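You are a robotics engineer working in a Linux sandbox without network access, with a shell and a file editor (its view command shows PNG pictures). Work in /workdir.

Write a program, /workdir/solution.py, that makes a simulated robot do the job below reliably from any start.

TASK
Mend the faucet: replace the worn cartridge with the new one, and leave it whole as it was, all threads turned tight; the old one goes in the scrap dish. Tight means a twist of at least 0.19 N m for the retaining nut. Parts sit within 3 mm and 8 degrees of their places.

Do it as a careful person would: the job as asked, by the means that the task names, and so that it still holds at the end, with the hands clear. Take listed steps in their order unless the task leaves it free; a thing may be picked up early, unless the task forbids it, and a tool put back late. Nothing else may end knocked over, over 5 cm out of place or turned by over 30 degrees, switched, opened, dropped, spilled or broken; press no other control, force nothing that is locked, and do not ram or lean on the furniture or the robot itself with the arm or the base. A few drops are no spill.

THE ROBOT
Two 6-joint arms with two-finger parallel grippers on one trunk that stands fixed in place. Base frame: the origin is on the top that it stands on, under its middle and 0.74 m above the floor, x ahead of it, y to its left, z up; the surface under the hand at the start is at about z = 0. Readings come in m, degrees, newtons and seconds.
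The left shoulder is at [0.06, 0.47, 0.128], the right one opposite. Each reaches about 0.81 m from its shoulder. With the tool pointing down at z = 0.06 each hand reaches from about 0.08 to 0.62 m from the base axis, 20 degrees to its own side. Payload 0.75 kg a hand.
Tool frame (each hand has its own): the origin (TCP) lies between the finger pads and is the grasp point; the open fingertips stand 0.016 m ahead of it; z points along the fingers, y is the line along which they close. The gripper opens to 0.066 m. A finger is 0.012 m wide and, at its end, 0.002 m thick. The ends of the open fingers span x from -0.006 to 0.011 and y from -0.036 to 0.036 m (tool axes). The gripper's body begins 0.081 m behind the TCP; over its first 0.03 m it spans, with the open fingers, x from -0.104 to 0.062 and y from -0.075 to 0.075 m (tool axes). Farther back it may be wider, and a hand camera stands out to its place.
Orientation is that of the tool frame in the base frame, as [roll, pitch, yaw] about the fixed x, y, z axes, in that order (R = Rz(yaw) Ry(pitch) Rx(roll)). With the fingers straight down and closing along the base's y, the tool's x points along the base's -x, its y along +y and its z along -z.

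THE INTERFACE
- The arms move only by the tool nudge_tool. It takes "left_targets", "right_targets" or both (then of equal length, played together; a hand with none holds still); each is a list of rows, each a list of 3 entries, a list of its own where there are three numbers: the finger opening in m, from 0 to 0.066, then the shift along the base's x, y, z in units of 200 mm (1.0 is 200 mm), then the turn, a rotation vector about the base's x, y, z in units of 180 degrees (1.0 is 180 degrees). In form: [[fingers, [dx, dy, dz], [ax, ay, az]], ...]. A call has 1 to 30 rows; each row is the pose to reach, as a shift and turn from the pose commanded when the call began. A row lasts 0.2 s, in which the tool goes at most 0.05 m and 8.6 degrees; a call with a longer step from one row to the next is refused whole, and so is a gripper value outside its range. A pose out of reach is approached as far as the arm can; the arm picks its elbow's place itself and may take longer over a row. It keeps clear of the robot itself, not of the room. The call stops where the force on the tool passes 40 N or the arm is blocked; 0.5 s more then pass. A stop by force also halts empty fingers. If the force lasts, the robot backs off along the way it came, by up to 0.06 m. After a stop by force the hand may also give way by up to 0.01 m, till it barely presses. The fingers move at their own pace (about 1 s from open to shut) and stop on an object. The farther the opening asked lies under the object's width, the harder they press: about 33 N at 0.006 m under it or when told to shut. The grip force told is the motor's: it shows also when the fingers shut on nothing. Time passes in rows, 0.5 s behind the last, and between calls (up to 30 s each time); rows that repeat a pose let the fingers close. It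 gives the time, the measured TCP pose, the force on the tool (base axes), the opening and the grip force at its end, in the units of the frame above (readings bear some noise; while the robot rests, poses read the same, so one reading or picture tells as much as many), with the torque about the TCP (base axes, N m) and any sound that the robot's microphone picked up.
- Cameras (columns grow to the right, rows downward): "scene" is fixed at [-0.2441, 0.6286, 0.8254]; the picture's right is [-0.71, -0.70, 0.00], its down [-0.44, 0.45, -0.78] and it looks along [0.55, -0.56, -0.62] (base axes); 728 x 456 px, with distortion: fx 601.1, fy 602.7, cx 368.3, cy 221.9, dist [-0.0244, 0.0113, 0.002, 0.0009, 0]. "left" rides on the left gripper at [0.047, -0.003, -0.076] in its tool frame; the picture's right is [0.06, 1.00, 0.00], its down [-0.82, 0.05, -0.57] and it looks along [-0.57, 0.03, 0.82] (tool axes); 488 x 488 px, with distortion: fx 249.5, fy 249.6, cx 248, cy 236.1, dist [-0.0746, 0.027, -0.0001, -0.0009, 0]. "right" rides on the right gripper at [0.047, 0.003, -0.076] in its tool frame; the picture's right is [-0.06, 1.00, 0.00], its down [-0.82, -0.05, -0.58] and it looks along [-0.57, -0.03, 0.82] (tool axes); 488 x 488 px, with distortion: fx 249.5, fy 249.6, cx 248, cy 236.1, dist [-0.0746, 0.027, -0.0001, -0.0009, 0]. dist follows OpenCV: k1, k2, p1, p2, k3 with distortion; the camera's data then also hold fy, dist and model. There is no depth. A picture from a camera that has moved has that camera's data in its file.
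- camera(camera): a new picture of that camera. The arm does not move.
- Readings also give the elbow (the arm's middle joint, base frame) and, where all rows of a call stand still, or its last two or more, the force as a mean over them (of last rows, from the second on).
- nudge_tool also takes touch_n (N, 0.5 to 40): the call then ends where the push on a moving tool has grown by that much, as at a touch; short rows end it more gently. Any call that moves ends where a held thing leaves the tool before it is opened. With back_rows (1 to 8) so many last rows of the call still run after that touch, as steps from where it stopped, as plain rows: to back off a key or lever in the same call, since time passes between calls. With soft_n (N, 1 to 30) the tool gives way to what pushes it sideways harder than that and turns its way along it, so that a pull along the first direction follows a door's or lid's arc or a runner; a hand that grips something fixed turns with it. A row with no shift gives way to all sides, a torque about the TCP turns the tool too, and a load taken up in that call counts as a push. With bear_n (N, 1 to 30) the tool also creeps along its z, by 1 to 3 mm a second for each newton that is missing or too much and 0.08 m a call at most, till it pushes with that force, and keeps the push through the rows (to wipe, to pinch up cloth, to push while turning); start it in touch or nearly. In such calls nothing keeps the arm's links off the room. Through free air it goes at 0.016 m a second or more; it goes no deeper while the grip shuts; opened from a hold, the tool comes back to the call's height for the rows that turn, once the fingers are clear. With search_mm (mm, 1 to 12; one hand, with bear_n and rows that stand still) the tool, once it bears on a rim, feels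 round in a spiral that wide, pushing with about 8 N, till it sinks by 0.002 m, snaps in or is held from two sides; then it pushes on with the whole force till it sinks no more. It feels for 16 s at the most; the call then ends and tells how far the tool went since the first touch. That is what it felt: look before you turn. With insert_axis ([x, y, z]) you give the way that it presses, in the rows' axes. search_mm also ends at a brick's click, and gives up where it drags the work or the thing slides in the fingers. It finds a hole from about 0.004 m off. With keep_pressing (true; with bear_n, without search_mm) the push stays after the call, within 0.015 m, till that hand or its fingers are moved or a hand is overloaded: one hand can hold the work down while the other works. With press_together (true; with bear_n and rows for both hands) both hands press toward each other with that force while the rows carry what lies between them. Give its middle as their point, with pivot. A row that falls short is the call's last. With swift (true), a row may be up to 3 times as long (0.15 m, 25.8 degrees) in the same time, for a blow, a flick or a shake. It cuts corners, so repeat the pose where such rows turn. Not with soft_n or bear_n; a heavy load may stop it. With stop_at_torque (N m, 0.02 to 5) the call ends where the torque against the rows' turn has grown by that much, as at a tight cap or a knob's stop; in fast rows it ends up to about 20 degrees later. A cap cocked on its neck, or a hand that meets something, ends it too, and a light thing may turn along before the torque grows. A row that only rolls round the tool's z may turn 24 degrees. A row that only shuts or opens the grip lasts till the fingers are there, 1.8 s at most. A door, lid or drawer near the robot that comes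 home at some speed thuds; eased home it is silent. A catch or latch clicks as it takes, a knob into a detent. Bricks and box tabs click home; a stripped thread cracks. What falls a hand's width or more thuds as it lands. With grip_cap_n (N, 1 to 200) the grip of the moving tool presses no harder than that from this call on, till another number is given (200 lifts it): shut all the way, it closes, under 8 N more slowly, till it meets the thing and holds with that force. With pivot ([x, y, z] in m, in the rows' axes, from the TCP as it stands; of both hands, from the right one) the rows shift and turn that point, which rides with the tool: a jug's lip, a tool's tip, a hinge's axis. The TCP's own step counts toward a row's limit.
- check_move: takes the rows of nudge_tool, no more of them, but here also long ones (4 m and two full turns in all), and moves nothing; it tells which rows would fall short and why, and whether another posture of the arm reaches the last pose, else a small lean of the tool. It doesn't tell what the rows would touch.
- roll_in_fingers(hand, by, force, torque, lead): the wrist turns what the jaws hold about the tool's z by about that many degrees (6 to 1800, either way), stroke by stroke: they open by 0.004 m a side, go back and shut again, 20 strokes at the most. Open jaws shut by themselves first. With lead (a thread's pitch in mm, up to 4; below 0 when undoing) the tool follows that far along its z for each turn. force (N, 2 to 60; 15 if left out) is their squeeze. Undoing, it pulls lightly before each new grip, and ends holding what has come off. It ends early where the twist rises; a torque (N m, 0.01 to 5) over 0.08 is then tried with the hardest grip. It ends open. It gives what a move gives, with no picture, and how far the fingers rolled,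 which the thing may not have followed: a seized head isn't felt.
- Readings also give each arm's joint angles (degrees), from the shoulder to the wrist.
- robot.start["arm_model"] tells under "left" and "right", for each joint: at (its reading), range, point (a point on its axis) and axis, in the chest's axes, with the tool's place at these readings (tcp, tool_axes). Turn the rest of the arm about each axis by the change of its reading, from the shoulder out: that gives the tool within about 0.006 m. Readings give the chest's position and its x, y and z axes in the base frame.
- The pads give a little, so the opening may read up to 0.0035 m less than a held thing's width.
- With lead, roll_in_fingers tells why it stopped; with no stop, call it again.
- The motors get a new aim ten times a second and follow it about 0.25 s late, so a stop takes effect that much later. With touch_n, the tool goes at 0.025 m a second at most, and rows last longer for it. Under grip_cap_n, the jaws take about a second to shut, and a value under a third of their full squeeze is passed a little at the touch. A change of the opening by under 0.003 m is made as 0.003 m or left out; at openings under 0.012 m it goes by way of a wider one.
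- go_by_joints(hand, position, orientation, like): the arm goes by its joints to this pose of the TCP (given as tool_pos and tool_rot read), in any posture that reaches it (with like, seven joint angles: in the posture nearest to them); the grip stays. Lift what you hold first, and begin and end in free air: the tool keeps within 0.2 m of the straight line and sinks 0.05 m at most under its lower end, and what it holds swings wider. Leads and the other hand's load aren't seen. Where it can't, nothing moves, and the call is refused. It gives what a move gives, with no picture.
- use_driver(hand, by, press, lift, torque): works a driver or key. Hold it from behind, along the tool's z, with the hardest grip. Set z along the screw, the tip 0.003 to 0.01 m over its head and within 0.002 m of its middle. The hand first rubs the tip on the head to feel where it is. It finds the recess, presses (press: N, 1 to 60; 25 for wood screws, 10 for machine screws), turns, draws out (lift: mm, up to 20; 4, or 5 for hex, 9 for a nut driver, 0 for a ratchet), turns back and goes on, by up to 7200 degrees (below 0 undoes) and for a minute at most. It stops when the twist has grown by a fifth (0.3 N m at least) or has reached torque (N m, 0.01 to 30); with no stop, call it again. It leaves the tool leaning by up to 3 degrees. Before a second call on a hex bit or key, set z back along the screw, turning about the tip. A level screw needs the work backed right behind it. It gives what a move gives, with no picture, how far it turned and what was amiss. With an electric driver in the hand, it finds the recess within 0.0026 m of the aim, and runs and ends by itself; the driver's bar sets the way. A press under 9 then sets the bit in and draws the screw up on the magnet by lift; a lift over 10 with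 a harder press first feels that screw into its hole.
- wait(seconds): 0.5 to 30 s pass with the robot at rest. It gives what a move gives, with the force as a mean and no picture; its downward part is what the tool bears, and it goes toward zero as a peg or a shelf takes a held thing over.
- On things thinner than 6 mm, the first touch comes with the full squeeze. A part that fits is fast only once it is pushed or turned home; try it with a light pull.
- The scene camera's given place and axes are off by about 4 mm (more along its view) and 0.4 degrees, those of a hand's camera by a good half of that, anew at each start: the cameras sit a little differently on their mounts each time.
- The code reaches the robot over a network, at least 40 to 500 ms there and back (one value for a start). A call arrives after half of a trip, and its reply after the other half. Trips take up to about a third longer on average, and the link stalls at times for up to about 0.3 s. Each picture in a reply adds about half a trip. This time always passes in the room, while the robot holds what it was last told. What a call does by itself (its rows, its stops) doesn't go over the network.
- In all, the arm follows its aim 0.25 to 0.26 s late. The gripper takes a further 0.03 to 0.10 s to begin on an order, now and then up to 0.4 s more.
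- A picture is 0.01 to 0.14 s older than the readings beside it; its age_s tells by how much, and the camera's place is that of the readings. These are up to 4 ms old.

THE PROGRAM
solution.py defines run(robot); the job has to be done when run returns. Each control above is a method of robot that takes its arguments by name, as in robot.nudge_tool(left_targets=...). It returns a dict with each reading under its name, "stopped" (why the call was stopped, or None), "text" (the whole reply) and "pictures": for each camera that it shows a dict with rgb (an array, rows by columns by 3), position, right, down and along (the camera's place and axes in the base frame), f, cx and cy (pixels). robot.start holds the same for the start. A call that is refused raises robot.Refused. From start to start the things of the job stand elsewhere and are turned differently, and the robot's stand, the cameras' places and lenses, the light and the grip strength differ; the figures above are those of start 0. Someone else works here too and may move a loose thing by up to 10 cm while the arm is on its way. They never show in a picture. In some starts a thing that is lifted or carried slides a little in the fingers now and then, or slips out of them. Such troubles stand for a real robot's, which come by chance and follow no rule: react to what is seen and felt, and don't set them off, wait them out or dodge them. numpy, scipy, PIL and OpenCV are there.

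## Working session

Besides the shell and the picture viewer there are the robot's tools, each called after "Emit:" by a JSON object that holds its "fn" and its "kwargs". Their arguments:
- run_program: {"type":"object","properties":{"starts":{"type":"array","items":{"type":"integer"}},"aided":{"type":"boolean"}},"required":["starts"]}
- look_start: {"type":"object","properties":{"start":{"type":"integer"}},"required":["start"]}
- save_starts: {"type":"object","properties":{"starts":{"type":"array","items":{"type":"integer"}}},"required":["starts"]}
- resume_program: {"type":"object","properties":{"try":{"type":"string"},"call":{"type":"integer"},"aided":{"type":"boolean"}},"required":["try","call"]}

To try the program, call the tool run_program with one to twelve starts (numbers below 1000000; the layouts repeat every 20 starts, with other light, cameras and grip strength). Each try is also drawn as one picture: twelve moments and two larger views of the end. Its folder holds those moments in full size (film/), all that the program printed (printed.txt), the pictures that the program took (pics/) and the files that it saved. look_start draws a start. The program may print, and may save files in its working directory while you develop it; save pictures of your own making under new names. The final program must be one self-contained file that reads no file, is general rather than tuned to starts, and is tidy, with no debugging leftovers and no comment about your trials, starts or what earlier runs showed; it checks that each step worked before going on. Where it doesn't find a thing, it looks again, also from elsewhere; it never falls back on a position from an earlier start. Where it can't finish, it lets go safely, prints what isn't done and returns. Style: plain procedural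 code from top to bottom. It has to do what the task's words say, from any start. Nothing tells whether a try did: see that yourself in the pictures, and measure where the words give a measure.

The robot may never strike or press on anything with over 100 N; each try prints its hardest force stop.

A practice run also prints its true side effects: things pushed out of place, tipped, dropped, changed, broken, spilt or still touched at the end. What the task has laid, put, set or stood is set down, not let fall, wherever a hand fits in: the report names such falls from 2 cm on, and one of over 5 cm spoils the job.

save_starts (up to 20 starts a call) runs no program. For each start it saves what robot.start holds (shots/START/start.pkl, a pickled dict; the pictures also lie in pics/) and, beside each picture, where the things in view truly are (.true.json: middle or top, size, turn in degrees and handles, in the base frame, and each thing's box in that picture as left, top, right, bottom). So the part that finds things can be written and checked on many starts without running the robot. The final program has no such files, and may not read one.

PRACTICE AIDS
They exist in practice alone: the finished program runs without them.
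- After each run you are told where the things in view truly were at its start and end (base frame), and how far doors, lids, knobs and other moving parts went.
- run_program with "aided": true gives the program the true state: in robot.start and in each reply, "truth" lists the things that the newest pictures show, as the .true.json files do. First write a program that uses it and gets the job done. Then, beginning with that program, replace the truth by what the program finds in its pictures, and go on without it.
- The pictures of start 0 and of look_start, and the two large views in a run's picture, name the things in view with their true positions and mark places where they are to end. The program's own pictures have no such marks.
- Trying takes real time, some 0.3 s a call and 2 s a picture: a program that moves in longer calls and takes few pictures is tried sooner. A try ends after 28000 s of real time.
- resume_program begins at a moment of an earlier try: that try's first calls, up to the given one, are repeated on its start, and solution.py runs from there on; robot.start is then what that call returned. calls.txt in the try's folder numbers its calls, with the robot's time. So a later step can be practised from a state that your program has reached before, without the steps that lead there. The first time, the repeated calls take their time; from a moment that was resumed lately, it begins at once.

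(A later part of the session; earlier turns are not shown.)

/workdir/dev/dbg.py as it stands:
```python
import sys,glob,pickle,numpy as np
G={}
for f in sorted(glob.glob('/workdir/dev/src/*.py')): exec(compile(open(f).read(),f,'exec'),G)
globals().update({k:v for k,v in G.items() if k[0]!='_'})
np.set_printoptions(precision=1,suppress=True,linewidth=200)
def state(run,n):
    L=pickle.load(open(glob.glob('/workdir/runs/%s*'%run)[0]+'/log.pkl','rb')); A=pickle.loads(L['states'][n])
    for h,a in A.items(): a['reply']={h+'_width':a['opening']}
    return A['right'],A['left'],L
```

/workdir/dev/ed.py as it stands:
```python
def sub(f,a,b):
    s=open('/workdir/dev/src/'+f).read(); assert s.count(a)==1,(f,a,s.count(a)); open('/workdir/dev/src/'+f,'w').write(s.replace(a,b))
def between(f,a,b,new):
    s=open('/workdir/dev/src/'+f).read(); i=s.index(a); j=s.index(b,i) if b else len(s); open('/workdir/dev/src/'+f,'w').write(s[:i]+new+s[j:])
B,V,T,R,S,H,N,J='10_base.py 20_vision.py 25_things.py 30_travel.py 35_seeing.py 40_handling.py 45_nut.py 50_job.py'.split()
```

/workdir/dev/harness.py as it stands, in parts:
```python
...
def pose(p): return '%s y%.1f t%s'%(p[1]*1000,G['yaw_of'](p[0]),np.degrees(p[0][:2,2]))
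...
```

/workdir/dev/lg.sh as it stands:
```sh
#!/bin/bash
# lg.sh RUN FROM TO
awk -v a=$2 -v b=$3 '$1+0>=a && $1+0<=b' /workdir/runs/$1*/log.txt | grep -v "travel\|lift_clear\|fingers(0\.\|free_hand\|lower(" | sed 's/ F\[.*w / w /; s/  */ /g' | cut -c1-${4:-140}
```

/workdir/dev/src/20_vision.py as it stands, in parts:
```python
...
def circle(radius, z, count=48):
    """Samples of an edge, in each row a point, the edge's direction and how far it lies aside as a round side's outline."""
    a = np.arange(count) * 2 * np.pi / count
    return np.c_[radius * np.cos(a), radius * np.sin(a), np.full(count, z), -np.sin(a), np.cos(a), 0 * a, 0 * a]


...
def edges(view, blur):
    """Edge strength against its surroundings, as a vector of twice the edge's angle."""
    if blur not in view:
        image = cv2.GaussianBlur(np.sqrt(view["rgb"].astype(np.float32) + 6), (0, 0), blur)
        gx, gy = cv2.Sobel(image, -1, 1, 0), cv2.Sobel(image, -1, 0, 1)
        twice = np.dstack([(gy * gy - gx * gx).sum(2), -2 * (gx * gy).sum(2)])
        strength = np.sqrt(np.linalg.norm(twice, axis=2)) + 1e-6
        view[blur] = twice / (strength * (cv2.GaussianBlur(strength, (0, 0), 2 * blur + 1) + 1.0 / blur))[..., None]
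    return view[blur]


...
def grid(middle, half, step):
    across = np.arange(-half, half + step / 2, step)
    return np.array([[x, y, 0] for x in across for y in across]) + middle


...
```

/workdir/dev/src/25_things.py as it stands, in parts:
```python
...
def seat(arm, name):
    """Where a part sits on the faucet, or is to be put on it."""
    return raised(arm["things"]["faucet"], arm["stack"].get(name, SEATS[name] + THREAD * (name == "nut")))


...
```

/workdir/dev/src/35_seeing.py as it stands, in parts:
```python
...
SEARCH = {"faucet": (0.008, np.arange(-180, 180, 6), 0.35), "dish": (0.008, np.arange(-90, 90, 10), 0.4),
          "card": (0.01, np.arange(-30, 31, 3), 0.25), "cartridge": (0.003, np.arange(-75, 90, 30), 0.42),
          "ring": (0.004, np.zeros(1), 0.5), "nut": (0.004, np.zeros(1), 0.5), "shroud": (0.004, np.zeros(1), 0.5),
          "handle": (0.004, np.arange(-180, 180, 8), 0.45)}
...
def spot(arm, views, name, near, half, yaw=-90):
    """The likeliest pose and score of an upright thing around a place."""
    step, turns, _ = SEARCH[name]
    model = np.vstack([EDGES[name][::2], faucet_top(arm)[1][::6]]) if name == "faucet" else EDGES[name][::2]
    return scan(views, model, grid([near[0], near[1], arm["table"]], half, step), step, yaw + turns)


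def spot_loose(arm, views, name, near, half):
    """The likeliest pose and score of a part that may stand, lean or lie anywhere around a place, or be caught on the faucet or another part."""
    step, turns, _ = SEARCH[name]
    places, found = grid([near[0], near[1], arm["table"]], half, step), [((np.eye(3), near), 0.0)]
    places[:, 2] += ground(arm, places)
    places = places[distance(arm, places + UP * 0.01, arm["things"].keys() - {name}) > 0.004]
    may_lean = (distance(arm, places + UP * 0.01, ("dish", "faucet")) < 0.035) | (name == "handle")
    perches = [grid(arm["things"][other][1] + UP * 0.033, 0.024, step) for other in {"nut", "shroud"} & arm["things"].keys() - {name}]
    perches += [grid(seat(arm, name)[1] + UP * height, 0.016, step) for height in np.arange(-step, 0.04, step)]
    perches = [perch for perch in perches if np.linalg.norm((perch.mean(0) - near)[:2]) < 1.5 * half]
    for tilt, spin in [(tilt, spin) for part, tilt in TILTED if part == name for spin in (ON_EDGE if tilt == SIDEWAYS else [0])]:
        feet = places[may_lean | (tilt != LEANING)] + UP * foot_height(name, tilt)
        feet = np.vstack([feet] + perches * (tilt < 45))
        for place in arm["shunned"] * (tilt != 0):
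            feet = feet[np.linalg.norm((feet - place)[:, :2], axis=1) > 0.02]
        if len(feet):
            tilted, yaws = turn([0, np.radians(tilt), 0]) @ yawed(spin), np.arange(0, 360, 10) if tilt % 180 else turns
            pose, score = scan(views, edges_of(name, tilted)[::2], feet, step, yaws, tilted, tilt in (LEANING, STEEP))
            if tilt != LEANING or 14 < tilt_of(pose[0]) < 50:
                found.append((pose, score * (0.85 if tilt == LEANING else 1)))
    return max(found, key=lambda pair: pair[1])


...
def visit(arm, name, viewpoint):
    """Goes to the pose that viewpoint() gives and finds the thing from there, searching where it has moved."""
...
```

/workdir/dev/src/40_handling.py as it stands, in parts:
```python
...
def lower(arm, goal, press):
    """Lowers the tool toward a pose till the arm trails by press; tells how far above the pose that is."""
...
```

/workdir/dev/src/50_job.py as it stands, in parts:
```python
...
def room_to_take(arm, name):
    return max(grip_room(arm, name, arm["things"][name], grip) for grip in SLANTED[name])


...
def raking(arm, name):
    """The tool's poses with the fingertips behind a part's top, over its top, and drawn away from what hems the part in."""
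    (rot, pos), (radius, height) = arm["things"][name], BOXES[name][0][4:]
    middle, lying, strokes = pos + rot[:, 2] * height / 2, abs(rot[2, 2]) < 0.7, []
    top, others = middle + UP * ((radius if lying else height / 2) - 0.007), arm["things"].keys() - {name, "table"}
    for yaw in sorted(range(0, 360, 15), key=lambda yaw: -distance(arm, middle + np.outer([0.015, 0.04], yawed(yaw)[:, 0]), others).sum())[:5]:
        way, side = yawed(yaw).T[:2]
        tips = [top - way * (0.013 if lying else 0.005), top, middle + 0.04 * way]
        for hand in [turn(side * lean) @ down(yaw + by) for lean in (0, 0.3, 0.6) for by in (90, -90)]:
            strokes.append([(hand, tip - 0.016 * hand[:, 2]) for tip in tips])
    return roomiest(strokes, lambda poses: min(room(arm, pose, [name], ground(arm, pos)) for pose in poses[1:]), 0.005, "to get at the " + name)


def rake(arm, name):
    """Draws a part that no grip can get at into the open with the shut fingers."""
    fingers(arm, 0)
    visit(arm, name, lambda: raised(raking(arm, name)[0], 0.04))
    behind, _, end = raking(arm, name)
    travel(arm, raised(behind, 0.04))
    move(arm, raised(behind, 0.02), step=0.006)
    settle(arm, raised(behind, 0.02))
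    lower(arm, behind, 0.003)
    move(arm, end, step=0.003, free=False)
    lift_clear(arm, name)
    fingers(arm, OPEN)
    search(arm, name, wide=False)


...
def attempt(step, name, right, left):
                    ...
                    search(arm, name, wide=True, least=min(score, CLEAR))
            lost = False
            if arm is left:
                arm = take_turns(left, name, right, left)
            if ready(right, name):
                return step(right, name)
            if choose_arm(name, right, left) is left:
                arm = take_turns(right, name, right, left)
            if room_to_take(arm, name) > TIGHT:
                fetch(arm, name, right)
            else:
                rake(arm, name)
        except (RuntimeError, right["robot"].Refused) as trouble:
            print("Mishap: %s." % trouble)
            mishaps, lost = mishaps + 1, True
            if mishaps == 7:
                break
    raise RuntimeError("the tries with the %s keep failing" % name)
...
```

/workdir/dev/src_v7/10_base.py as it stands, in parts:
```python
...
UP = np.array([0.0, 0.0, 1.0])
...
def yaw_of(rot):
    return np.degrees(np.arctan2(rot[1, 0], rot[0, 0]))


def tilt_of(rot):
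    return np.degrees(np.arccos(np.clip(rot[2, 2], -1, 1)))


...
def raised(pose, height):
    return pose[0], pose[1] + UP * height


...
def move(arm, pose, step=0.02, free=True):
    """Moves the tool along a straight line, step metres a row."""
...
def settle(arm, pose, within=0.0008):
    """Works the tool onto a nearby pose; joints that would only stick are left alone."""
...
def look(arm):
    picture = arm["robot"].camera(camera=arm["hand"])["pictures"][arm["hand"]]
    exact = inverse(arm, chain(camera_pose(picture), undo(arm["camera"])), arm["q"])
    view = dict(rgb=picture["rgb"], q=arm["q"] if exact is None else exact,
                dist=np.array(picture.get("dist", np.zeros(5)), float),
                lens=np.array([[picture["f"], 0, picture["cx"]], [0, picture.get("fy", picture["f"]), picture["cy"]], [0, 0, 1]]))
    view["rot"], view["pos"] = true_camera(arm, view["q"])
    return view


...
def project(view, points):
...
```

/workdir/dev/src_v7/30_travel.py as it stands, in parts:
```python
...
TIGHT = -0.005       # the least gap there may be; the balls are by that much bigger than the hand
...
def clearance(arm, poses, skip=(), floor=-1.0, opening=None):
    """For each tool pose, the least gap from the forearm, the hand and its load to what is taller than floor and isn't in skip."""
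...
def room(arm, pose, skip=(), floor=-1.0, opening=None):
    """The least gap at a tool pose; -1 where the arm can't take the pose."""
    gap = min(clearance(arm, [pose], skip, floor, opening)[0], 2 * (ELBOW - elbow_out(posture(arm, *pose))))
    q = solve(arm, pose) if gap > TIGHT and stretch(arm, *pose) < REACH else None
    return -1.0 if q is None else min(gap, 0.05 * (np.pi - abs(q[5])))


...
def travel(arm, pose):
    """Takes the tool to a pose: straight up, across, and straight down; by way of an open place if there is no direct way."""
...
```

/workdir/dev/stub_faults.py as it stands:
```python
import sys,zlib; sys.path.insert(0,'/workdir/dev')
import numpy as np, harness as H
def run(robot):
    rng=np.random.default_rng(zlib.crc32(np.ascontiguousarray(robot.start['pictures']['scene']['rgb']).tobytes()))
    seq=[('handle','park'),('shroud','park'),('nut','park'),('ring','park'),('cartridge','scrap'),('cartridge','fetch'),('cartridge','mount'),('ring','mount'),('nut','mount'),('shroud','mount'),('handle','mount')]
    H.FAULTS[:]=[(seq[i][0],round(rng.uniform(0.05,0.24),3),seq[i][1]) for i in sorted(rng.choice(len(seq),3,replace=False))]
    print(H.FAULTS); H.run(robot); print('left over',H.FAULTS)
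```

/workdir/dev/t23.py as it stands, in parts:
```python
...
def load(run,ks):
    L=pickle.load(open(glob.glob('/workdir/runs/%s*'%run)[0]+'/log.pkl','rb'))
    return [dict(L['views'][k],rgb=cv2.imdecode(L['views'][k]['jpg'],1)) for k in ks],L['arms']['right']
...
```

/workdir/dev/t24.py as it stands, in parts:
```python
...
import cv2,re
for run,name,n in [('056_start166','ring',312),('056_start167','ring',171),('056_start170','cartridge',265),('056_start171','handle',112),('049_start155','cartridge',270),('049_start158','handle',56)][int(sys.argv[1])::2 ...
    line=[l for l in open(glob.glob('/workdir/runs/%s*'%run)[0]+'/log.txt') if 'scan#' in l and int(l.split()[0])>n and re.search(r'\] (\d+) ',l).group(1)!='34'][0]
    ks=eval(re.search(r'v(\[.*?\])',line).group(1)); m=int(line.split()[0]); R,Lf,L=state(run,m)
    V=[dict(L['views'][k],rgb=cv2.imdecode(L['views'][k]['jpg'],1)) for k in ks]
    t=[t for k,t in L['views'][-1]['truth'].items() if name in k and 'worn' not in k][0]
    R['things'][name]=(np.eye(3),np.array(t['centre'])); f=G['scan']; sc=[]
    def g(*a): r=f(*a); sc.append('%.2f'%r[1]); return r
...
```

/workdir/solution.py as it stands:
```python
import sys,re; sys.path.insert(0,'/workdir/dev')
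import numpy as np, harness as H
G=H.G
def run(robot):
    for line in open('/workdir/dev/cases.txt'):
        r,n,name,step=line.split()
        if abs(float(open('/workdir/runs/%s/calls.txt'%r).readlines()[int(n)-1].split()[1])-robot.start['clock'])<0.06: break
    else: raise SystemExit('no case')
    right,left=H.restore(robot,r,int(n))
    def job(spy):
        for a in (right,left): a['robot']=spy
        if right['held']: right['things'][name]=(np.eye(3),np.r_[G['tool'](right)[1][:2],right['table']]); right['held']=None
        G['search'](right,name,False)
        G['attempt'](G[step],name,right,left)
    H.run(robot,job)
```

Emit:
{"fn": "resume_program", "kwargs": {"try": "056_start167", "call": 174, "aided": true}}

```text
start 167: the program ran to its end; ended at 441 s after 51 calls; force stops 0; side effects: none; picture: runs/058_start167/film.png
truly, at the start (base frame, m): faucet body middle [0.203, 0.03, 0.065], turned -72.0 degrees; new cartridge middle [0.238, 0.203, 0.042], turned -81.0 degrees; chrome shroud middle [0.218, -0.018, 0.143], turned -72.0 degrees; faucet handle middle [0.209, 0.009, 0.189], turned -72.0 degrees; worn cartridge middle [0.218, -0.018, 0.147], turned -72.0 degrees; scrap dish top [0.283, -0.336, 0.004], turned -87.0 degrees; scrap dish middle [0.283, -0.336, 0.014], turned -87.0 degrees; faucet leaflet middle [0.505, -0.026, 0.133], turned -86.0 degrees
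truly, at the end (base frame, m): faucet body middle [0.203, 0.03, 0.065], turned -72.0 degrees; new cartridge middle [0.238, 0.203, 0.042], turned -81.0 degrees; pressure ring middle [0.406, -0.36, 0.004], turned 42.0 degrees; chrome shroud middle [0.144, -0.159, 0.017], turned -165.0 degrees; retaining nut middle [0.324, -0.16, 0.017], turned -70.0 degrees; faucet handle middle [0.239, -0.182, 0.019], turned 123.0 degrees; worn cartridge middle [0.218, -0.018, 0.147], turned -73.0 degrees; scrap dish top [0.283, -0.336, 0.004], turned -87.0 degrees; scrap dish middle [0.283, -0.336, 0.014], turned -87.0 degrees; faucet leaflet middle [0.505, -0.026, 0.133], turned -86.0 degrees
calls 225 real 47 s
```

Emit:
{"fn": "resume_program", "kwargs": {"try": "056_start170", "call": 268, "aided": true}}

```text
start 170: the program ran to its end; ended at 697 s after 104 calls; force stops 0; side effects: none; picture: runs/059_start170/film.png
truly, at the start (base frame, m): faucet body middle [0.214, -0.06, 0.065], turned -58.0 degrees; new cartridge middle [0.244, 0.16, 0.042], turned -89.0 degrees; chrome shroud middle [0.241, -0.103, 0.143], turned -58.0 degrees; faucet handle middle [0.225, -0.078, 0.189], turned -58.0 degrees; worn cartridge middle [0.241, -0.103, 0.147], turned -58.0 degrees; scrap dish top [0.261, -0.351, 0.004], turned -94.0 degrees; scrap dish middle [0.261, -0.351, 0.014], turned -94.0 degrees
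truly, at the end (base frame, m): faucet body middle [0.214, -0.06, 0.065], turned -58.0 degrees; new cartridge middle [0.24, -0.102, 0.147], turned 122.0 degrees; pressure ring middle [0.478, -0.416, 0.004], turned 127.0 degrees; chrome shroud middle [0.377, -0.397, 0.017], turned -168.0 degrees; retaining nut middle [0.158, -0.261, 0.017], turned 25.0 degrees; faucet handle middle [0.11, -0.186, 0.019], turned 15.0 degrees; worn cartridge middle [0.264, -0.349, 0.046], turned -150.0 degrees; faucet leaflet middle [0.485, -0.092, 0.133], turned -97.0 degrees; scrap dish middle [0.261, -0.351, 0.014], turned -94.0 degrees
calls 372 real 132 s
```

Emit:
{"fn": "resume_program", "kwargs": {"try": "056_start171", "call": 63, "aided": true}}

```text
start 171: the program ran to its end; ended at 559 s after 175 calls; force stops 1, the hardest at 48 N; side effects: none; picture: runs/060_start171/film.png
truly, at the start (base frame, m): faucet body middle [0.207, -0.074, 0.065], turned -49.0 degrees; new cartridge middle [0.283, 0.156, 0.042], turned -77.0 degrees; chrome shroud middle [0.24, -0.112, 0.143], turned -49.0 degrees; faucet handle middle [0.221, -0.09, 0.189], turned -49.0 degrees; worn cartridge middle [0.24, -0.112, 0.147], turned -49.0 degrees; scrap dish top [0.29, -0.37, 0.004], turned -73.0 degrees; scrap dish middle [0.29, -0.37, 0.014], turned -73.0 degrees; faucet leaflet middle [0.499, -0.075, 0.133], turned -88.0 degrees
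truly, at the end (base frame, m): faucet body middle [0.207, -0.074, 0.065], turned -49.0 degrees; new cartridge middle [0.283, 0.156, 0.042], turned -77.0 degrees; chrome shroud middle [0.24, -0.112, 0.143], turned -49.0 degrees; faucet handle middle [0.485, -0.469, 0.019], turned 64.0 degrees; worn cartridge middle [0.24, -0.112, 0.147], turned -49.0 degrees; scrap dish top [0.277, -0.374, 0.004], turned -72.0 degrees; scrap dish middle [0.277, -0.374, 0.014], turned -72.0 degrees; faucet leaflet middle [0.501, -0.075, 0.133], turned -87.0 degrees
Mishap: the right arm was stopped (stopped in row 9 (right hand): the force on the tool passed its limit at 48 N (the readings are from after the stop); the commanded pose is now the measured one).
calls 238 real 462 s
```

```bash
cd /workdir/dev; f() { ./lg.sh $1 $2 $3 125 | grep -v "fit#\|scan#\|settle\|SIGHT.*True"; echo; }; f 057 315 720 | head -50; f 059 268 375; f 060 63 240
```

```text
 315 search(ring, False) right
 323 rake(ring) right
 324 fingers(0) -> 0 [ 61.1 -190. 281.8] y160.1 t[ 0. -0.1] w 0.0
 336 search(ring) right
 344 fetch(ring) right
 344 pick(ring) right
 348 SIGHT ring 1 False 0.13
 348 search(ring) right
 357 !! Mishap: there is no room to take the ring.
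 360 search(ring) right
 367 rake(ring) right
 368 fingers(0) -> 0 [231.2 -28.8 283.6] y148.6 t[1.2 1.4] w 0.0
 368 !! Mishap: the right hand finds no free way.
 371 search(ring) right
 378 rake(ring) right
 379 fingers(0) -> 0 [197.3 -19.9 284.7] y147.1 t[1. 1.2] w 0.0
 394 search(ring) right
 402 rake(ring) right
 403 fingers(0) -> 0 [190.2 -15.8 280.7] y147.6 t[1.2 1.3] w 0.0
 417 search(ring) right
 425 rake(ring) right
 426 fingers(0) -> 0 [191.7 -22.5 281.9] y147.3 t[1. 0.4] w 0.0
 447 search(ring) right
 456 rake(ring) left
 457 fingers(0) -> 0 [299.1 421.4 282.4] y-180.0 t[ 0.8 -0.3] w 0.0
 460 SIGHT ring 1 False 0.28
 460 search(ring) left
 473 SIGHT ring 1 False 0.24
 473 search(ring) left
 495 T faucet leaflet [0.559, -0.025, 0.133] -89.0 0 [0.0, 0.265]
 500 T faucet leaflet [0.567, -0.025, 0.133] -91.0 0 [0.0, 0.265]
 503 T faucet leaflet [0.569, -0.026, 0.133] -92.0 0 [0.0, 0.265]
 505 T faucet leaflet [0.573, -0.027, 0.133] -93.0 0 [0.0, 0.265]
 506 T faucet leaflet [0.575, -0.027, 0.133] -93.0 0 [0.0, 0.265]
 509 search(ring) left
 519 rake(ring) left
 520 fingers(0) -> 0 [300.6 420.8 280.6] y-179.9 t[0.4 0.1] w 0.0
 520 !! Mishap: there is no room to get at the ring.
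 523 search(ring) left
 545 fetch(ring) right
 545 pick(ring) right
 548 SIGHT ring 1 False 0.14
 548 search(ring) right
 556 !! Mishap: there is no room to take the ring.
 559 search(ring) right
 567 search(ring) left
 589 fetch(ring) right
 589 pick(ring) right
 592 SIGHT ring 1 False 0.10
 592 search(ring) right
 268 search(cartridge, False) right
 279 rake(cartridge) left
 280 fingers(0) -> 0 [300.5 420.9 281. ] y-179.9 t[-0.5 0.3] w 0.0
 293 T new cartridge [0.373, 0.086, 0.016] -25.0 104 [-0.017, 0.049]
 294 T new cartridge [0.316, 0.095, 0.017] -30.0 93 [-0.012, 0.046]
 295 T new cartridge [0.315, 0.095, 0.017] -27.0 90 [-0.01, 0.045]
 296 search(cartridge) left
 306 fetch(cartridge) left
 306 pick(cartridge) left
 318 fingers(0) -> 0.0226 [323.2 116.2 24.1] y-117.3 t[-14.9 -29.1] w 22.6
 320 set_down([320. 0. -1.4] y-86.0 t[0. 0.]) left
 322 H new cartridge below TCP 19.3 tilt 1 z 0.062 w 22.6 
 330 search(cartridge) left
 339 put_on(cartridge) right
 339 pick(cartridge) right
 350 fingers(0) -> 0.007 [324. -8.4 80.6] y-134.2 t[-0.2 -0.5] w 7.0
 352 H new cartridge below TCP 38.8 tilt 1 z 0.023 w 7.0 
 352 mount() right
 363 ENTRY cartridge v20 true off [ 0.6 -0.2] est [-1.2 -0.6] inhand [-2.1 0.9 82.4] dyaw -180.0 tilt 1 z 133.0 est 131.4
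 372 END
 372 F faucet body [0.214, -0.06, 0.065] -58.0 0 [0.0, 0.129]
 372 F new cartridge [0.24, -0.102, 0.147] 122.0 0 [0.105, 0.189]
 372 F chrome shroud [0.377, -0.397, 0.017] -168.0 0 [0.0, 0.034]
 372 F faucet handle [0.11, -0.186, 0.019] 15.0 0 [0.0, 0.039]
 372 F worn cartridge [0.264, -0.349, 0.046] -150.0 0 [0.004, 0.088]
 372 F faucet leaflet [0.485, -0.092, 0.133] -97.0 0 [0.0, 0.265]
 372 F scrap dish [0.261, -0.351, 0.014] -94.0 0 [0.0, 0.028]
 372 F retaining nut [0.158, -0.261, 0.017] 25.0 0 [0.0, 0.033]
 372 F pressure ring [0.478, -0.416, 0.004] 127.0 0 [0.0, 0.008]

 63 search(handle, False) right
 71 search(handle) right
 91 fetch(handle) right
 91 pick(handle) right
 97 T faucet handle [0.37, -0.31, 0.012] 175.0 84 [-0.011, 0.035]
 97 T scrap dish [0.283, -0.372, 0.03] -72.0 17 [0.0, 0.059]
 97 STOP stopped in row 9 (right hand): the force on the tool passed its limit at 48 N (the readings are from after the stop)
 97 !! Mishap: the right arm was stopped (stopped in row 9 (right hand): the force on the tool passed its limit at 48 N (the 
 98 T scrap dish [0.282, -0.372, 0.028] -72.0 16 [0.0, 0.057]
 99 T scrap dish [0.277, -0.374, 0.014] -72.0 0 [0.0, 0.028]
 100 search(handle) right
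 109 fetch(handle) right
 109 pick(handle) right
 116 T faucet handle [0.369, -0.311, 0.014] 171.0 83 [-0.008, 0.035]
 116 fingers(0) -> 0.0283 [ 347.1 -289.4 21.5] y82.9 t[ -3.2 -25.2] w 28.3
 118 set_down([ 460. -400. 16.] y-140.1 t[ 36.8 -44. ]) right
 126 T faucet handle [0.492, -0.401, 0.012] -146.0 84 [-0.011, 0.035]
 127 fetch(handle) right
 127 pick(handle) right
 134 T faucet handle [0.487, -0.405, 0.013] -144.0 84 [-0.01, 0.035]
 134 fingers(0) -> 0.0283 [ 461.6 -408.8 22.5] y124.3 t[-10.1 16. ] w 28.3
 136 set_down([ 480. -440. 6.8] y-153.8 t[ 11. -16.2]) right
 145 T faucet handle [0.512, -0.434, 0.012] -149.0 39 [-0.03, 0.054]
 146 T faucet handle [0.507, -0.423, 0.01] -163.0 30 [-0.03, 0.05]
 147 T faucet handle [0.508, -0.423, 0.01] -161.0 30 [-0.029, 0.049]
 147 search(handle) right
 156 fetch(handle) right
 156 pick(handle) right
 166 T faucet handle [0.507, -0.422, 0.01] -163.0 30 [-0.029, 0.049]
 166 fingers(0) -> 0.0292 [ 482.2 -428.2 31.1] y-161.8 t[24.4 9. ] w 29.2
 168 set_down([ 500. -440. 2.] y-146.3 t[0. 0.]) right
 170 H faucet handle below TCP 18.9 tilt 23 z 0.037 w 29.2 
 175 T faucet handle [0.53, -0.425, 0.01] -155.0 30 [-0.029, 0.049]
 176 search(handle) right
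 184 fetch(handle) right
 184 pick(handle) right
 193 fingers(0) -> 0.029 [ 506.3 -432.4 29.7] y-156.2 t[23.8 8.9] w 29.0
 195 set_down([ 500. -440. 2.] y-146.9 t[0. 0.]) right
 197 H faucet handle below TCP 3.9 tilt 4 z 0.065 w 29.0 
 204 T faucet handle [0.524, -0.429, 0.019] -148.0 0 [0.0, 0.039]
 205 search(handle) right
 213 take_off(handle) right
 213 pick(handle) right
 221 fingers(0) -> 0.0278 [ 503.3 -440.6 24.2] y32.3 t[ 0.1 -0. ] w 27.8
 223 H faucet handle below TCP 5.3 tilt 1 z 0.025 w 27.8 
 223 park() right
 224 set_down([ 500. -440. 2.] y63.8 t[0. 0.]) right
 226 H faucet handle below TCP 2.6 tilt 1 z 0.197 w 27.8 SLID
 229 H faucet handle below TCP 5.3 tilt 1 z 0.163 w 27.8 SLID
 238 END
 238 F faucet body [0.207, -0.074, 0.065] -49.0 0 [0.0, 0.129]
 238 F new cartridge [0.283, 0.156, 0.042] -77.0 0 [0.0, 0.084]
 238 F chrome shroud [0.24, -0.112, 0.143] -49.0 0 [0.126, 0.16]
 238 F faucet handle [0.485, -0.469, 0.019] 64.0 0 [0.0, 0.039]
 238 F worn cartridge [0.24, -0.112, 0.147] -49.0 0 [0.105, 0.189]
 238 F scrap dish [0.277, -0.374, 0.014] -72.0 0 [0.0, 0.028]
 238 F faucet leaflet [0.501, -0.075, 0.133] -87.0 0 [0.0, 0.265]
 238 F retaining nut [0.24, -0.112, 0.14] -49.0 0 [0.123, 0.156]
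```

```bash
cd /workdir/dev; awk '$1>=315 && $1<=345' ../runs/057*/log.txt | grep "scan#\|SIGHT\|lower\|settle" | sed 's/ F\[.*w / w /; s/  */ /g' | cut -c1-150; awk '$1>=473 && $1<=509' ../runs/057*/log.txt | grep "travel\|MISS\|  T " | sed 's/ -> .*//; s/  */ /g' | cut -c1-100 | tail -13; python - <<'E'
from dbg import *
import cv2
L=pickle.load(open(glob.glob('/workdir/runs/057*')[0]+'/log.pkl','rb')); out=[]
fits=[f for f in L['fits'] if f[4] is None][:3]; p=fits[2][3][0]; m=fits[2][1]
for k in fits[2][0]+[4]:
    v=L['views'][k]; im=cv2.imdecode(v['jpg'],1)[...,::-1].copy()
    for q in project(v,m[:,:3]@p[0].T+p[1]): cv2.circle(im,tuple(q.astype(int)),0,(0,255,0),-1)
    out.append(cv2.resize(im[:330,60:430],None,fx=1.05,fy=1.05))
cv2.imwrite('/workdir/v/a.png',np.hstack(out))
E
```

```text
 323 scan#0 v[1, 2, 3] 40 0.60 [ 180.1 -223.2 32.4] y0.0 t[0. 0.] 0.5s
 323 scan#1 v[1, 2, 3] 40 0.67 [ 178.3 -222.6 23.9] y-122.1 t[14.7 19.3] 1.5s
 323 scan#2 v[1, 2, 3] 43 0.95 [ 173.1 -160.4 17.7] y42.6 t[14.1 53.7] 3.4s
 327 SIGHT ring 1 True 1.01
 329 settle([ 181.5 -151. 67. ] y-45.0 t[12. 12.]) -> [ 182. -151.3 67. ] y-45.0 t[12.1 11.9] w 0.0
 333 lower([ 181.5 -151. 47. ] y-45.0 t[12. 12.], 0.003) -> 0.0006879 [ 181.7 -149.4 47.7] y-44.8 t[12.2 12.4] w 0.0
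 344 scan#4 v[6, 7, 8] 40 0.54 [ 253.9 -157.6 32.4] y0.0 t[0. 0.] 0.5s
 344 scan#5 v[6, 7, 8] 40 0.59 [ 250.2 -157.4 30.8] y149.5 t[23.2 -7.6] 1.7s
 344 scan#6 v[6, 7, 8] 43 0.75 [243.9 -16.2 17.1] y-43.3 t[ 52.4 -14. ] 3.5s
 480 travel([300. 180. 270.] y180.0 t[0. 0.])
 483 travel([270. 60. 260.] y170.0 t[ 9.8 -1.7])
 485 travel([180. 60. 260.] y120.0 t[-5. 8.6])
 487 travel([190. 140. 260.] y90.0 t[ 0. -9.9])
 489 travel([300. 100. 260.] y40.0 t[7.6 6.4])
 492 travel([340. 270. 250.] y80.0 t[ 2.6 14.6])
 495 T faucet leaflet [0.559, -0.025, 0.133] -89.0 0 [0.0, 0.265]
 495 travel([504.9 199.5 80.2] y180.0 t[ -0. -32.4])
 499 travel([502.4 200.8 80.2] y-165.0 t[ 8.4 -31.2])
 500 T faucet leaflet [0.567, -0.025, 0.133] -91.0 0 [0.0, 0.265]
 503 T faucet leaflet [0.569, -0.026, 0.133] -92.0 0 [0.0, 0.265]
 505 T faucet leaflet [0.573, -0.027, 0.133] -93.0 0 [0.0, 0.265]
 506 T faucet leaflet [0.575, -0.027, 0.133] -93.0 0 [0.0, 0.265]
```

View /workdir/v/a.png

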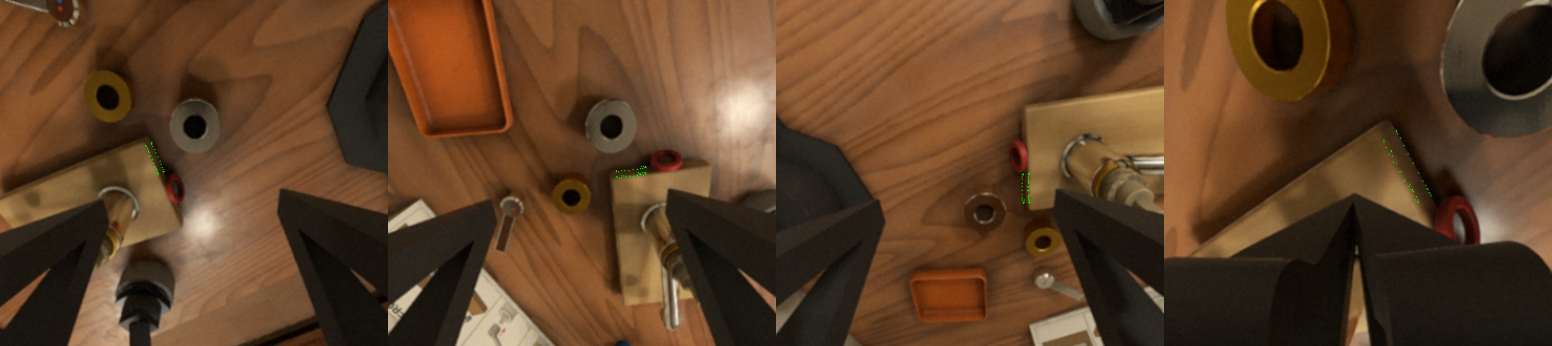

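```bash
cd /workdir/dev; cat > t25.py <<'E'
from dbg import *
import cv2
res=[]
for d in sorted(glob.glob('/workdir/runs/04[489]*')+glob.glob('/workdir/runs/056*')+glob.glob('/workdir/runs/03[89]*')):
    try: L=pickle.load(open(d+'/log.pkl','rb'))
    except Exception: continue
    f=[f for f in L['fits'] if f[4] is not None and len(f[1])==80 and abs(f[1][0,0]-0.0194)<1e-4 and f[3][1]>0.8 and f[3][0][1][2]<0.02]
    if not f: continue
    ks,m,_,(p,s),_=f[0]; v=L['views'][ks[0]]; im=cv2.imdecode(v['jpg'],1).astype(float)
    px=project(v,circle(0.016,0.008)[:,:3]+p[1]).astype(int); c=np.median(im[px[:,1],px[:,0]],0)
    fr=[]
    for v in L['views'][:8]:
        r,g,b=np.moveaxis(cv2.blur(cv2.imdecode(v['jpg'],1),(3,3)).astype(float),2,0); fr.append(((r>1.6*g+10)&(b>0.8*g)).mean())
    res.append('%s %.2f %.2f r%d f%.1f'%(d[-3:],c[0]/c[1],c[2]/c[1],c[0],100*max(fr)))
print(' | '.join(res))
E
python t25.py
```

```text
101 2.33 0.93 r134 f0.1 | 103 2.89 0.87 r130 f0.2 | 101 2.42 0.93 r122 f0.1 | 103 3.62 0.79 r87 f0.2 | 130 3.59 0.78 r147 f0.3 | 131 3.73 0.73 r115 f0.2 | 140 3.50 0.76 r108 f0.2 | 141 2.31 0.89 r125 f0.2 | 143 3.93 0.71 r88 f0.2 | 144 2.51 0.85 r127 f0.1 | 145 3.57 0.77 r148 f0.2 | 146 2.60 0.88 r134 f0.2 | 147 3.07 0.68 r90 f0.1 | 149 3.96 0.77 r103 f0.7 | 150 3.44 0.83 r122 f0.2 | 151 3.81 0.76 r103 f0.2 | 152 3.43 0.78 r127 f0.1 | 153 3.32 0.85 r103 f0.2 | 154 2.96 0.83 r142 f0.1 | 155 3.44 0.73 r89 f0.2 | 156 2.81 0.92 r101 f0.2 | 157 2.43 0.89 r159 f0.2 | 159 3.54 0.74 r143 f0.0 | 168 3.72 0.70 r85 f0.2 | 169 2.41 0.85 r142 f0.6 | 170 3.49 0.82 r118 f0.3
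```

```bash
cd /workdir/dev; cat > e4.py <<'E'
from ed import *
sub(S,'''def spot_loose(''','''def near_red(views, places):
    """Those of the places near which most views show the ring's red."""
    votes = 0
    for view in views:
        r, g, b = cv2.split(cv2.blur(view["rgb"].astype(np.float32), (3, 3)))
        red = cv2.dilate(np.uint8((r + b > 2.8 * g + 8) & (b > 0.58 * g)), np.ones((31, 31)))
        votes += red[tuple(np.clip(project(view, places)[:, ::-1], 0, np.array(red.shape) - 1).astype(int).T)]
    return places[votes > len(views) / 2]


def spot_loose(''')
sub(S,'''        if len(feet):
''','''        feet = near_red(views, feet) if name == "ring" else feet
        if len(feet):
''')
sub(S,'''    perches = [grid(arm["things"][other][1] + UP * 0.033, 0.024, step) for other in {"nut", "shroud"} & arm["things"].keys() - {name}]
    perches += [grid(seat(arm, name)[1] + UP * height, 0.016, step) for height in np.arange(-step, 0.04, step)]
''','''    perches = [grid(seat(arm, name)[1] + UP * height, 0.016, step) for height in np.arange(-step, 0.04, step)]
    perches += [grid(pose[1] + UP * 0.033, 0.024, step) for other, pose in arm["things"].items() if name == "ring" and other in ("nut", "shroud")]
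''')
sub(J,'''fingertips behind a part's top, over its top, and drawn away''','''fingertips over the back of a part, on its top, and drawn away''')
sub(J,'''tips = [top - way * (0.013 if lying else 0.005), top,''','''tips = [top + UP * 0.02 - way * (0.013 if lying else 0.005), top,''')
sub(J,'''for pose in poses[1:]), 0.005''','''for pose in poses), 0.005''')
between(J,'''    visit(arm, name, lambda: raised(raking''','''    move(arm, end''','''    visit(arm, name, lambda: raised(raking(arm, name)[0], 0.03))
    start, _, end = raking(arm, name)
    travel(arm, raised(start, 0.03))
    move(arm, start, step=0.006)
    settle(arm, start)
    lower(arm, raised(start, -0.02), 0.003)
''')
sub(J,'''            if room_to_take(arm, name) > TIGHT:
''','''            if room_to_take(arm, name) > (TIGHT if mishaps > 2 else 0):
''')
E
PYTHONPATH=. python e4.py; export OMP_NUM_THREADS=1; cat > t26.py <<'E'
from dbg import *
import cv2
res=[]
for d in sorted(glob.glob('/workdir/runs/04[489]*')+glob.glob('/workdir/runs/056*')):
    L=pickle.load(open(d+'/log.pkl','rb')); A=L['arms']['right']; ok=[]
    for v in L['views']:
        t=v['truth'].get('pressure ring')
        if not t or t['centre'][2]>0.006 or v['hand']!='right' or v['held']: continue
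        c=np.array(t['centre'])+[0,0,A['table']-0.004]; x,y=project(v,c)
        if 30<x<458 and 30<y<170 and np.linalg.norm(v['pos']-c)>0.22: ok.append(len(near_red([dict(v,rgb=cv2.imdecode(v['jpg'],1))],c[None])))
    V=[dict(v,rgb=cv2.imdecode(v['jpg'],1)) for v in L['views'][1:4]]; g=grid([0.3,-0.2,0],0.2,0.004)
    res.append('%s %d/%d %.1f%%'%(d[-3:],sum(ok),len(ok),100*len(near_red(V,g))/len(g)))
print(' | '.join(res))
E
python t26.py; sed -i 's/\[int(sys.argv\[1\])::2\]/[:2]/' t24.py; python t24.py
```

```text
140 0/0 0.0% | 141 0/0 0.0% | 143 0/0 0.0% | 144 0/0 0.0% | 145 0/0 0.0% | 146 0/0 0.0% | 147 0/0 0.0% | 149 3/3 0.0% | 150 0/0 0.0% | 151 0/0 0.0% | 152 0/0 0.0% | 153 0/0 0.0% | 154 7/7 0.0% | 155 8/8 0.0% | 156 3/3 0.0% | 157 5/5 0.0% | 158 0/0 0.0% | 159 7/7 0.0% | 166 0/0 0.0% | 167 0/0 0.0% | 168 2/2 0.0% | 169 2/2 0.0% | 170 1/1 0.0% | 171 0/0 0.0%
056_start166 323 ['0.32', '0.59', '0.95'] 0.95 [ 170.1 -160.    18.7] tilt 76 true [0.123, -0.155, 0.019] 108 right room -1000.0
   rake [ 177.  -150.4   67.9] [ 139.6 -187.9   34.9] lean 17 [np.float64(20.3), np.float64(2.8), np.float64(9.1)]
056_start167 182 ['1.10', '1.14', '0.47'] 1.10 [ 151.5 -145.5   31.8] tilt 0 true [0.156, -0.146, 0.038] 0 right room 4.2
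   rake [ 147.1 -148.    68.8] [ 186.1 -125.5   51.8] lean 0 [np.float64(19.0), np.float64(-1.0), np.float64(17.3)]
```

```bash
cd /workdir/dev; cat > e5.py <<'E'
from ed import *
between(S,'''def near_red(''','''def spot_loose(''','''def only_red(view):
    """A copy of a view in which only the edges of red things count."""
    r, g, b = cv2.split(cv2.blur(view["rgb"].astype(np.float32), (3, 3)))
    return dict(view, edges={}, mask=cv2.dilate(np.uint8((r + b > 2.8 * g + 8) & (b > 0.58 * g)), np.ones((7, 7))))


''')
sub(S,'''        feet = near_red(views, feet) if name == "ring" else feet
''','')
sub(S,'''    step, turns, _ = SEARCH[name]
    places, found''','''    step, turns, _ = SEARCH[name]
    views = [only_red(view) if name == "ring" else view for view in views]
    places, found''')
sub(V,'''    view = dict(rgb=picture["rgb"], q=''','''    view = dict(rgb=picture["rgb"], edges={}, mask=1, q=''')
sub(V,'''    if blur not in view:''','''    if blur not in view["edges"]:''')
sub(V,'''        view[blur] = twice / (strength * (cv2.GaussianBlur(strength, (0, 0), 2 * blur + 1) + 1.0 / blur))[..., None]
    return view[blur]''','''        view["edges"][blur] = twice * (view["mask"] / strength / (cv2.GaussianBlur(strength, (0, 0), 2 * blur + 1) + 1.0 / blur))[..., None]
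    return view["edges"][blur]''')
E
PYTHONPATH=. python e5.py; export OMP_NUM_THREADS=1; sed -i "s/rgb=cv2.imdecode(L\['views'\]\[k\]\['jpg'\],1))/edges={},mask=1,rgb=cv2.imdecode(L['views'][k]['jpg'],1))/; s/\[:2\]:/[:2]+[('056_start170','ring',165),('049_start155','ring',163)]:/" t24.py; python t24.py; grep -h "scan#" ../runs/056_start170/log.txt | awk '$1>165' | head -1;  grep -h "scan#" ../runs/049_start155/log.txt | awk '$1>163' | head -1
```

```text
056_start166 323 ['0.60', '0.69', '0.96'] 0.96 [ 172.  -159.6   15.9] tilt 75 true [0.123, -0.155, 0.019] 108 right room -1000.0
   rake [ 178.8 -150.    65.2] [ 141.3 -187.4   32.2] lean 17 [np.float64(18.5), np.float64(-0.0), np.float64(6.6)]
056_start167 182 ['1.10', '1.14', '0.76'] 1.10 [ 151.5 -145.5   31.8] tilt 0 true [0.156, -0.146, 0.038] 0 right room 4.2
   rake [ 147.1 -148.    68.8] [ 186.1 -125.5   51.8] lean 0 [np.float64(19.0), np.float64(-1.0), np.float64(17.3)]
056_start170 176 ['0.27', '0.23', '0.68'] 0.68 [ 438.7 -305.    19.7] tilt 83 true [0.478, -0.416, 0.004] 0 right room -2.7
    there is no room to get at the ring
049_start155 174 ['0.41', '0.42', '1.03'] 1.03 [ 300.8 -120.     6.6] tilt 78 true [0.421, -0.326, 0.004] 180 right room -1000.0
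   rake [ 312.7 -122.1   55.7] [ 261.5 -108.4   22.7] lean 17 [np.float64(-3.5), np.float64(-4.3), np.float64(-3.6)]
 176     scan#64 v[40, 41, 42] 46 0.82 [ 244.5 -103.8    0.2] y-58.2 t[0. 0.] 0.5s
 174     scan#28 v[36, 37, 38] 40 1.05 [ 256.5 -174.1   -2.5] y0.0 t[0. 0.] 0.5sTraceback (most recent call last):
  File "/workdir/dev/e5.py", line 15, in <module>
    sub(V,'''    view = dict(rgb=picture["rgb"], q=''','''    view = dict(rgb=picture["rgb"], edges={}, mask=1, q=''')
    ~~~^^^^^^^^^^^^^^^^^^^^^^^^^^^^^^^^^^^^^^^^^^^^^^^^^^^^^^^^^^^^^^^^^^^^^^^^^^^^^^^^^^^^^^^^^^^^^^^^^^^^^^^^^^^^^^^
  File "/workdir/dev/ed.py", line 2, in sub
    s=open('/workdir/dev/src/'+f).read(); assert s.count(a)==1,(f,a,s.count(a)); open('/workdir/dev/src/'+f,'w').write(s.replace(a,b))
                                                 ^^^^^^^^^^^^^
AssertionError: ('20_vision.py', '    view = dict(rgb=picture["rgb"], q=', 0)
```

```bash
cd /workdir/dev; cat > e5.py <<'E'
from ed import *
sub(B,'''    view = dict(rgb=picture["rgb"], q=''','''    view = dict(rgb=picture["rgb"], edges={}, mask=1, q=''')
sub(V,'''    if blur not in view:''','''    if blur not in view["edges"]:''')
sub(V,'''        view[blur] = twice / (strength * (cv2.GaussianBlur(strength, (0, 0), 2 * blur + 1) + 1.0 / blur))[..., None]
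    return view[blur]''','''        view["edges"][blur] = twice * (view["mask"] / strength / (cv2.GaussianBlur(strength, (0, 0), 2 * blur + 1) + 1.0 / blur))[..., None]
    return view["edges"][blur]''')
E
PYTHONPATH=. python e5.py; export OMP_NUM_THREADS=1; sed -i "s/R\['things'\]\[name\]=(np.eye(3),np.array(t\['centre'\]))/t=[u for k,u in V[-1]['truth'].items() if name in k][0]; R['things'][name]=(np.eye(3),np.array(t['centre']))/" t24.py; python t24.py
```

```text
056_start166 323 ['0.28', '0.59', '0.73'] 0.73 [ 128.3 -149.9   16.8] tilt 73 true [0.123, -0.155, 0.019] 108 right room -1000.0
   rake [ 129.7 -150.2   64.1] [ 103.2 -196.1   31.1] lean 34 [np.float64(18.0), np.float64(6.1), np.float64(30.6)]
056_start167 182 ['1.07', '1.10', '0.52'] 1.07 [ 151.5 -145.5   31.8] tilt 0 true [0.156, -0.146, 0.038] 0 right room 4.2
   rake [ 147.2 -148.    68.8] [ 186.1 -125.5   51.8] lean 0 [np.float64(19.0), np.float64(-1.0), np.float64(17.4)]
056_start170 176 ['0.61', '0.65', '0.35'] 0.61 [ 245.5 -103.5  141.2] tilt 0 true [0.241, -0.103, 0.149] 0 right room 141.0
    there is no room to get at the ring
049_start155 174 ['1.05', '0.08', '0.52'] 1.05 [ 256.5 -174.1   -2.5] tilt 0 true [0.251, -0.167, 0.004] 180 right room 7.0
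   rake [ 255.2 -169.3   34.5] [ 266.9 -212.8   17.5] lean 0 [np.float64(6.6), np.float64(7.5), np.float64(12.1)]
```

Emit:
{"fn": "resume_program", "kwargs": {"try": "056_start166", "call": 315, "aided": true}}

```text
start 166: the program ran to its end; ended at 862 s after 79 calls; force stops 0; side effects: none; picture: runs/061_start166/film.png
truly, at the start (base frame, m): faucet body middle [0.164, -0.033, 0.065], turned -105.0 degrees; new cartridge middle [0.307, 0.22, 0.042], turned -75.0 degrees; chrome shroud middle [0.151, -0.081, 0.143], turned -105.0 degrees; faucet handle middle [0.158, -0.053, 0.189], turned -105.0 degrees; worn cartridge middle [0.151, -0.081, 0.147], turned -105.0 degrees; scrap dish top [0.312, -0.345, 0.004], turned -109.0 degrees; scrap dish middle [0.312, -0.345, 0.014], turned -109.0 degrees; faucet leaflet middle [0.552, -0.025, 0.133], turned -87.0 degrees
truly, at the end (base frame, m): faucet body middle [0.164, -0.033, 0.065], turned -105.0 degrees; new cartridge middle [0.307, 0.22, 0.042], turned -75.0 degrees; pressure ring middle [0.477, -0.361, 0.004], turned 64.0 degrees; chrome shroud middle [0.174, -0.223, 0.017], turned -116.0 degrees; retaining nut middle [0.254, -0.161, 0.017], turned -165.0 degrees; faucet handle middle [0.358, -0.158, 0.019], turned -135.0 degrees; worn cartridge middle [0.151, -0.081, 0.147], turned -105.0 degrees; scrap dish top [0.314, -0.345, 0.004], turned -110.0 degrees; scrap dish middle [0.314, -0.345, 0.014], turned -110.0 degrees; faucet leaflet middle [0.552, -0.025, 0.133], turned -87.0 degrees
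calls 394 real 115 s
```

Emit:
{"fn": "resume_program", "kwargs": {"try": "056_start171", "call": 63, "aided": true}}

```text
start 171: the program ran to its end; ended at 546 s after 163 calls; force stops 0; side effects: none; picture: runs/062_start171/film.png
truly, at the start (base frame, m): faucet body middle [0.207, -0.074, 0.065], turned -49.0 degrees; new cartridge middle [0.283, 0.156, 0.042], turned -77.0 degrees; chrome shroud middle [0.24, -0.112, 0.143], turned -49.0 degrees; faucet handle middle [0.221, -0.09, 0.189], turned -49.0 degrees; worn cartridge middle [0.24, -0.112, 0.147], turned -49.0 degrees; scrap dish top [0.29, -0.37, 0.004], turned -73.0 degrees; scrap dish middle [0.29, -0.37, 0.014], turned -73.0 degrees; faucet leaflet middle [0.499, -0.075, 0.133], turned -88.0 degrees
truly, at the end (base frame, m): faucet body middle [0.207, -0.074, 0.065], turned -49.0 degrees; new cartridge middle [0.283, 0.156, 0.042], turned -77.0 degrees; chrome shroud middle [0.24, -0.112, 0.143], turned -49.0 degrees; faucet handle middle [0.1, -0.173, 0.019], turned -99.0 degrees; worn cartridge middle [0.24, -0.112, 0.147], turned -49.0 degrees; scrap dish middle [0.283, -0.374, 0.014], turned -69.0 degrees; faucet leaflet middle [0.501, -0.075, 0.133], turned -87.0 degrees
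calls 226 real 473 s
```

```bash
cd /workdir/dev; export OMP_NUM_THREADS=1; f() { ./lg.sh $1 $2 $3 115 | grep -v "fit#\|scan#\|settle\|SIGHT.*True\| F \|pick(\|fingers("; echo; }; f 061 315 720 | head -30; f 062 63 300 | head -40; python - <<'E'
from dbg import *
R,Lf,L=state('049_start155',281); p=R['things']['cartridge'] if 'cartridge' in R['things'] else None
f=[f for f in L['fits'] if f[4] is None and f[3][1]>0.55 and abs(tilt_of(f[3][0][0])-90)<2][0]; R['things']['cartridge']=f[3][0]; R['held']=None; R['stack'].pop('cartridge',None); print(f[3][0][1],f[3][0][0][:,2],R['things']['faucet'][1],yaw_of(R['things']['faucet'][0]))
R['opening']=0; R['reply']={'right_width':0}
def rm(options,gap,enough,what):
    for o in options[:30:3]: print(o[2][1]*1000,[round(1000*float(clearance(R,[q],['cartridge'],0)[0]),1) for q in o],[round(1000*float(room(R,q,['cartridge'],0))) for q in o])
G['roomiest']=rm; raking(R,'cartridge')
E
```

```text
 315 search(ring, False) right
 323 rake(ring) right
 335 T pressure ring [0.123, -0.155, 0.019] 107.0 109 [-0.004, 0.042]
 336 T pressure ring [0.11, -0.18, 0.004] -130.0 0 [0.0, 0.008]
 338 search(ring) right
 346 fetch(ring) right
 360 H pressure ring below TCP 11.5 tilt 0 z 0.027 w 37.8 
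 360 set_down([ 480. -360. -0.6] y44.1 t[0. 0.]) right
 371 take_off(ring) right
 384 H pressure ring below TCP 13.8 tilt 1 z 0.027 w 37.8 
 384 park() right
 385 set_down([ 480. -360. -0.6] y-165.4 t[0. 0.]) right
 394 END

 63 search(handle, False) right
 71 search(handle) right
 91 rake(handle) right
 104 T faucet handle [0.415, -0.324, 0.013] 169.0 83 [-0.009, 0.035]
 105 T faucet handle [0.416, -0.325, 0.012] 170.0 84 [-0.011, 0.035]
 106 search(handle) right
 115 rake(handle) right
 128 T faucet handle [0.415, -0.324, 0.016] 169.0 81 [-0.003, 0.035]
 129 T faucet handle [0.42, -0.336, 0.014] 170.0 95 [-0.008, 0.035]
 130 T faucet handle [0.422, -0.333, 0.012] 169.0 84 [-0.011, 0.035]
 131 search(handle) right
 140 fetch(handle) right
 150 T faucet handle [0.423, -0.334, 0.012] 167.0 84 [-0.011, 0.035]
 152 set_down([ 100. -220. 6.8] y-77.1 t[18.3 7. ]) right
 161 T faucet handle [0.092, -0.178, 0.012] -75.0 35 [-0.03, 0.053]
 162 T faucet handle [0.08, -0.179, 0.01] -83.0 30 [-0.03, 0.049]
 163 T faucet handle [0.08, -0.179, 0.01] -85.0 30 [-0.029, 0.049]
 163 search(handle) right
 172 fetch(handle) right
 186 set_down([ 100. -200. 2.] y-73.7 t[0. 0.]) right
 189 H faucet handle below TCP 2.1 tilt 4 z 0.026 w 28.1 
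 196 search(handle) right
 204 take_off(handle) right
 216 H faucet handle below TCP 2.2 tilt 0 z 0.028 w 28.1 
 216 park() right
 217 set_down([ 100. -200. 2.] y-99.2 t[0. 0.]) right
 226 END

[ 0.1 -0.   0. ] [-0.3 -0.9  0. ] [ 0.1 -0.1 -0. ] -96.58230580804586
[ 64.3 -59.7  31. ] [-13.2, -15.5, -11.5] [-1000, -1000, -1000]
[ 63.  -64.2  30.2] [-27.5, -16.6, 3.0] [-1000, -1000, 3]
[ 74.6 -61.   31. ] [-16.0, -12.8, -10.9] [-1000, -1000, -1000]
[ 74.6 -65.8  30.2] [-9.6, -8.4, 1.6] [-1000, -1000, 2]
[ 54.6 -55.7  31. ] [-6.3, -12.5, -14.7] [-1000, -1000, -1000]
[ 52.3 -59.8  30.2] [-30.0, -30.0, -8.0] [-1000, -1000, -1000]
[85.  17.6 31. ] [-30.0, -30.0, -17.3] [-1000, -1000, -1000]
[86.2 22.2 30.2] [-12.3, -10.3, -2.7] [-1000, -1000, -3]
[74.6 19.  31. ] [-23.0, -30.0, -30.0] [-1000, -1000, -1000]
[74.6 23.7 30.2] [-16.0, -16.0, -9.1] [-1000, -1000, -1000]
```

```bash
cd /workdir; cp -r dev/src dev/src_v8; cp dev/stub_faults.py solution.py
```

```text
(no output)
```

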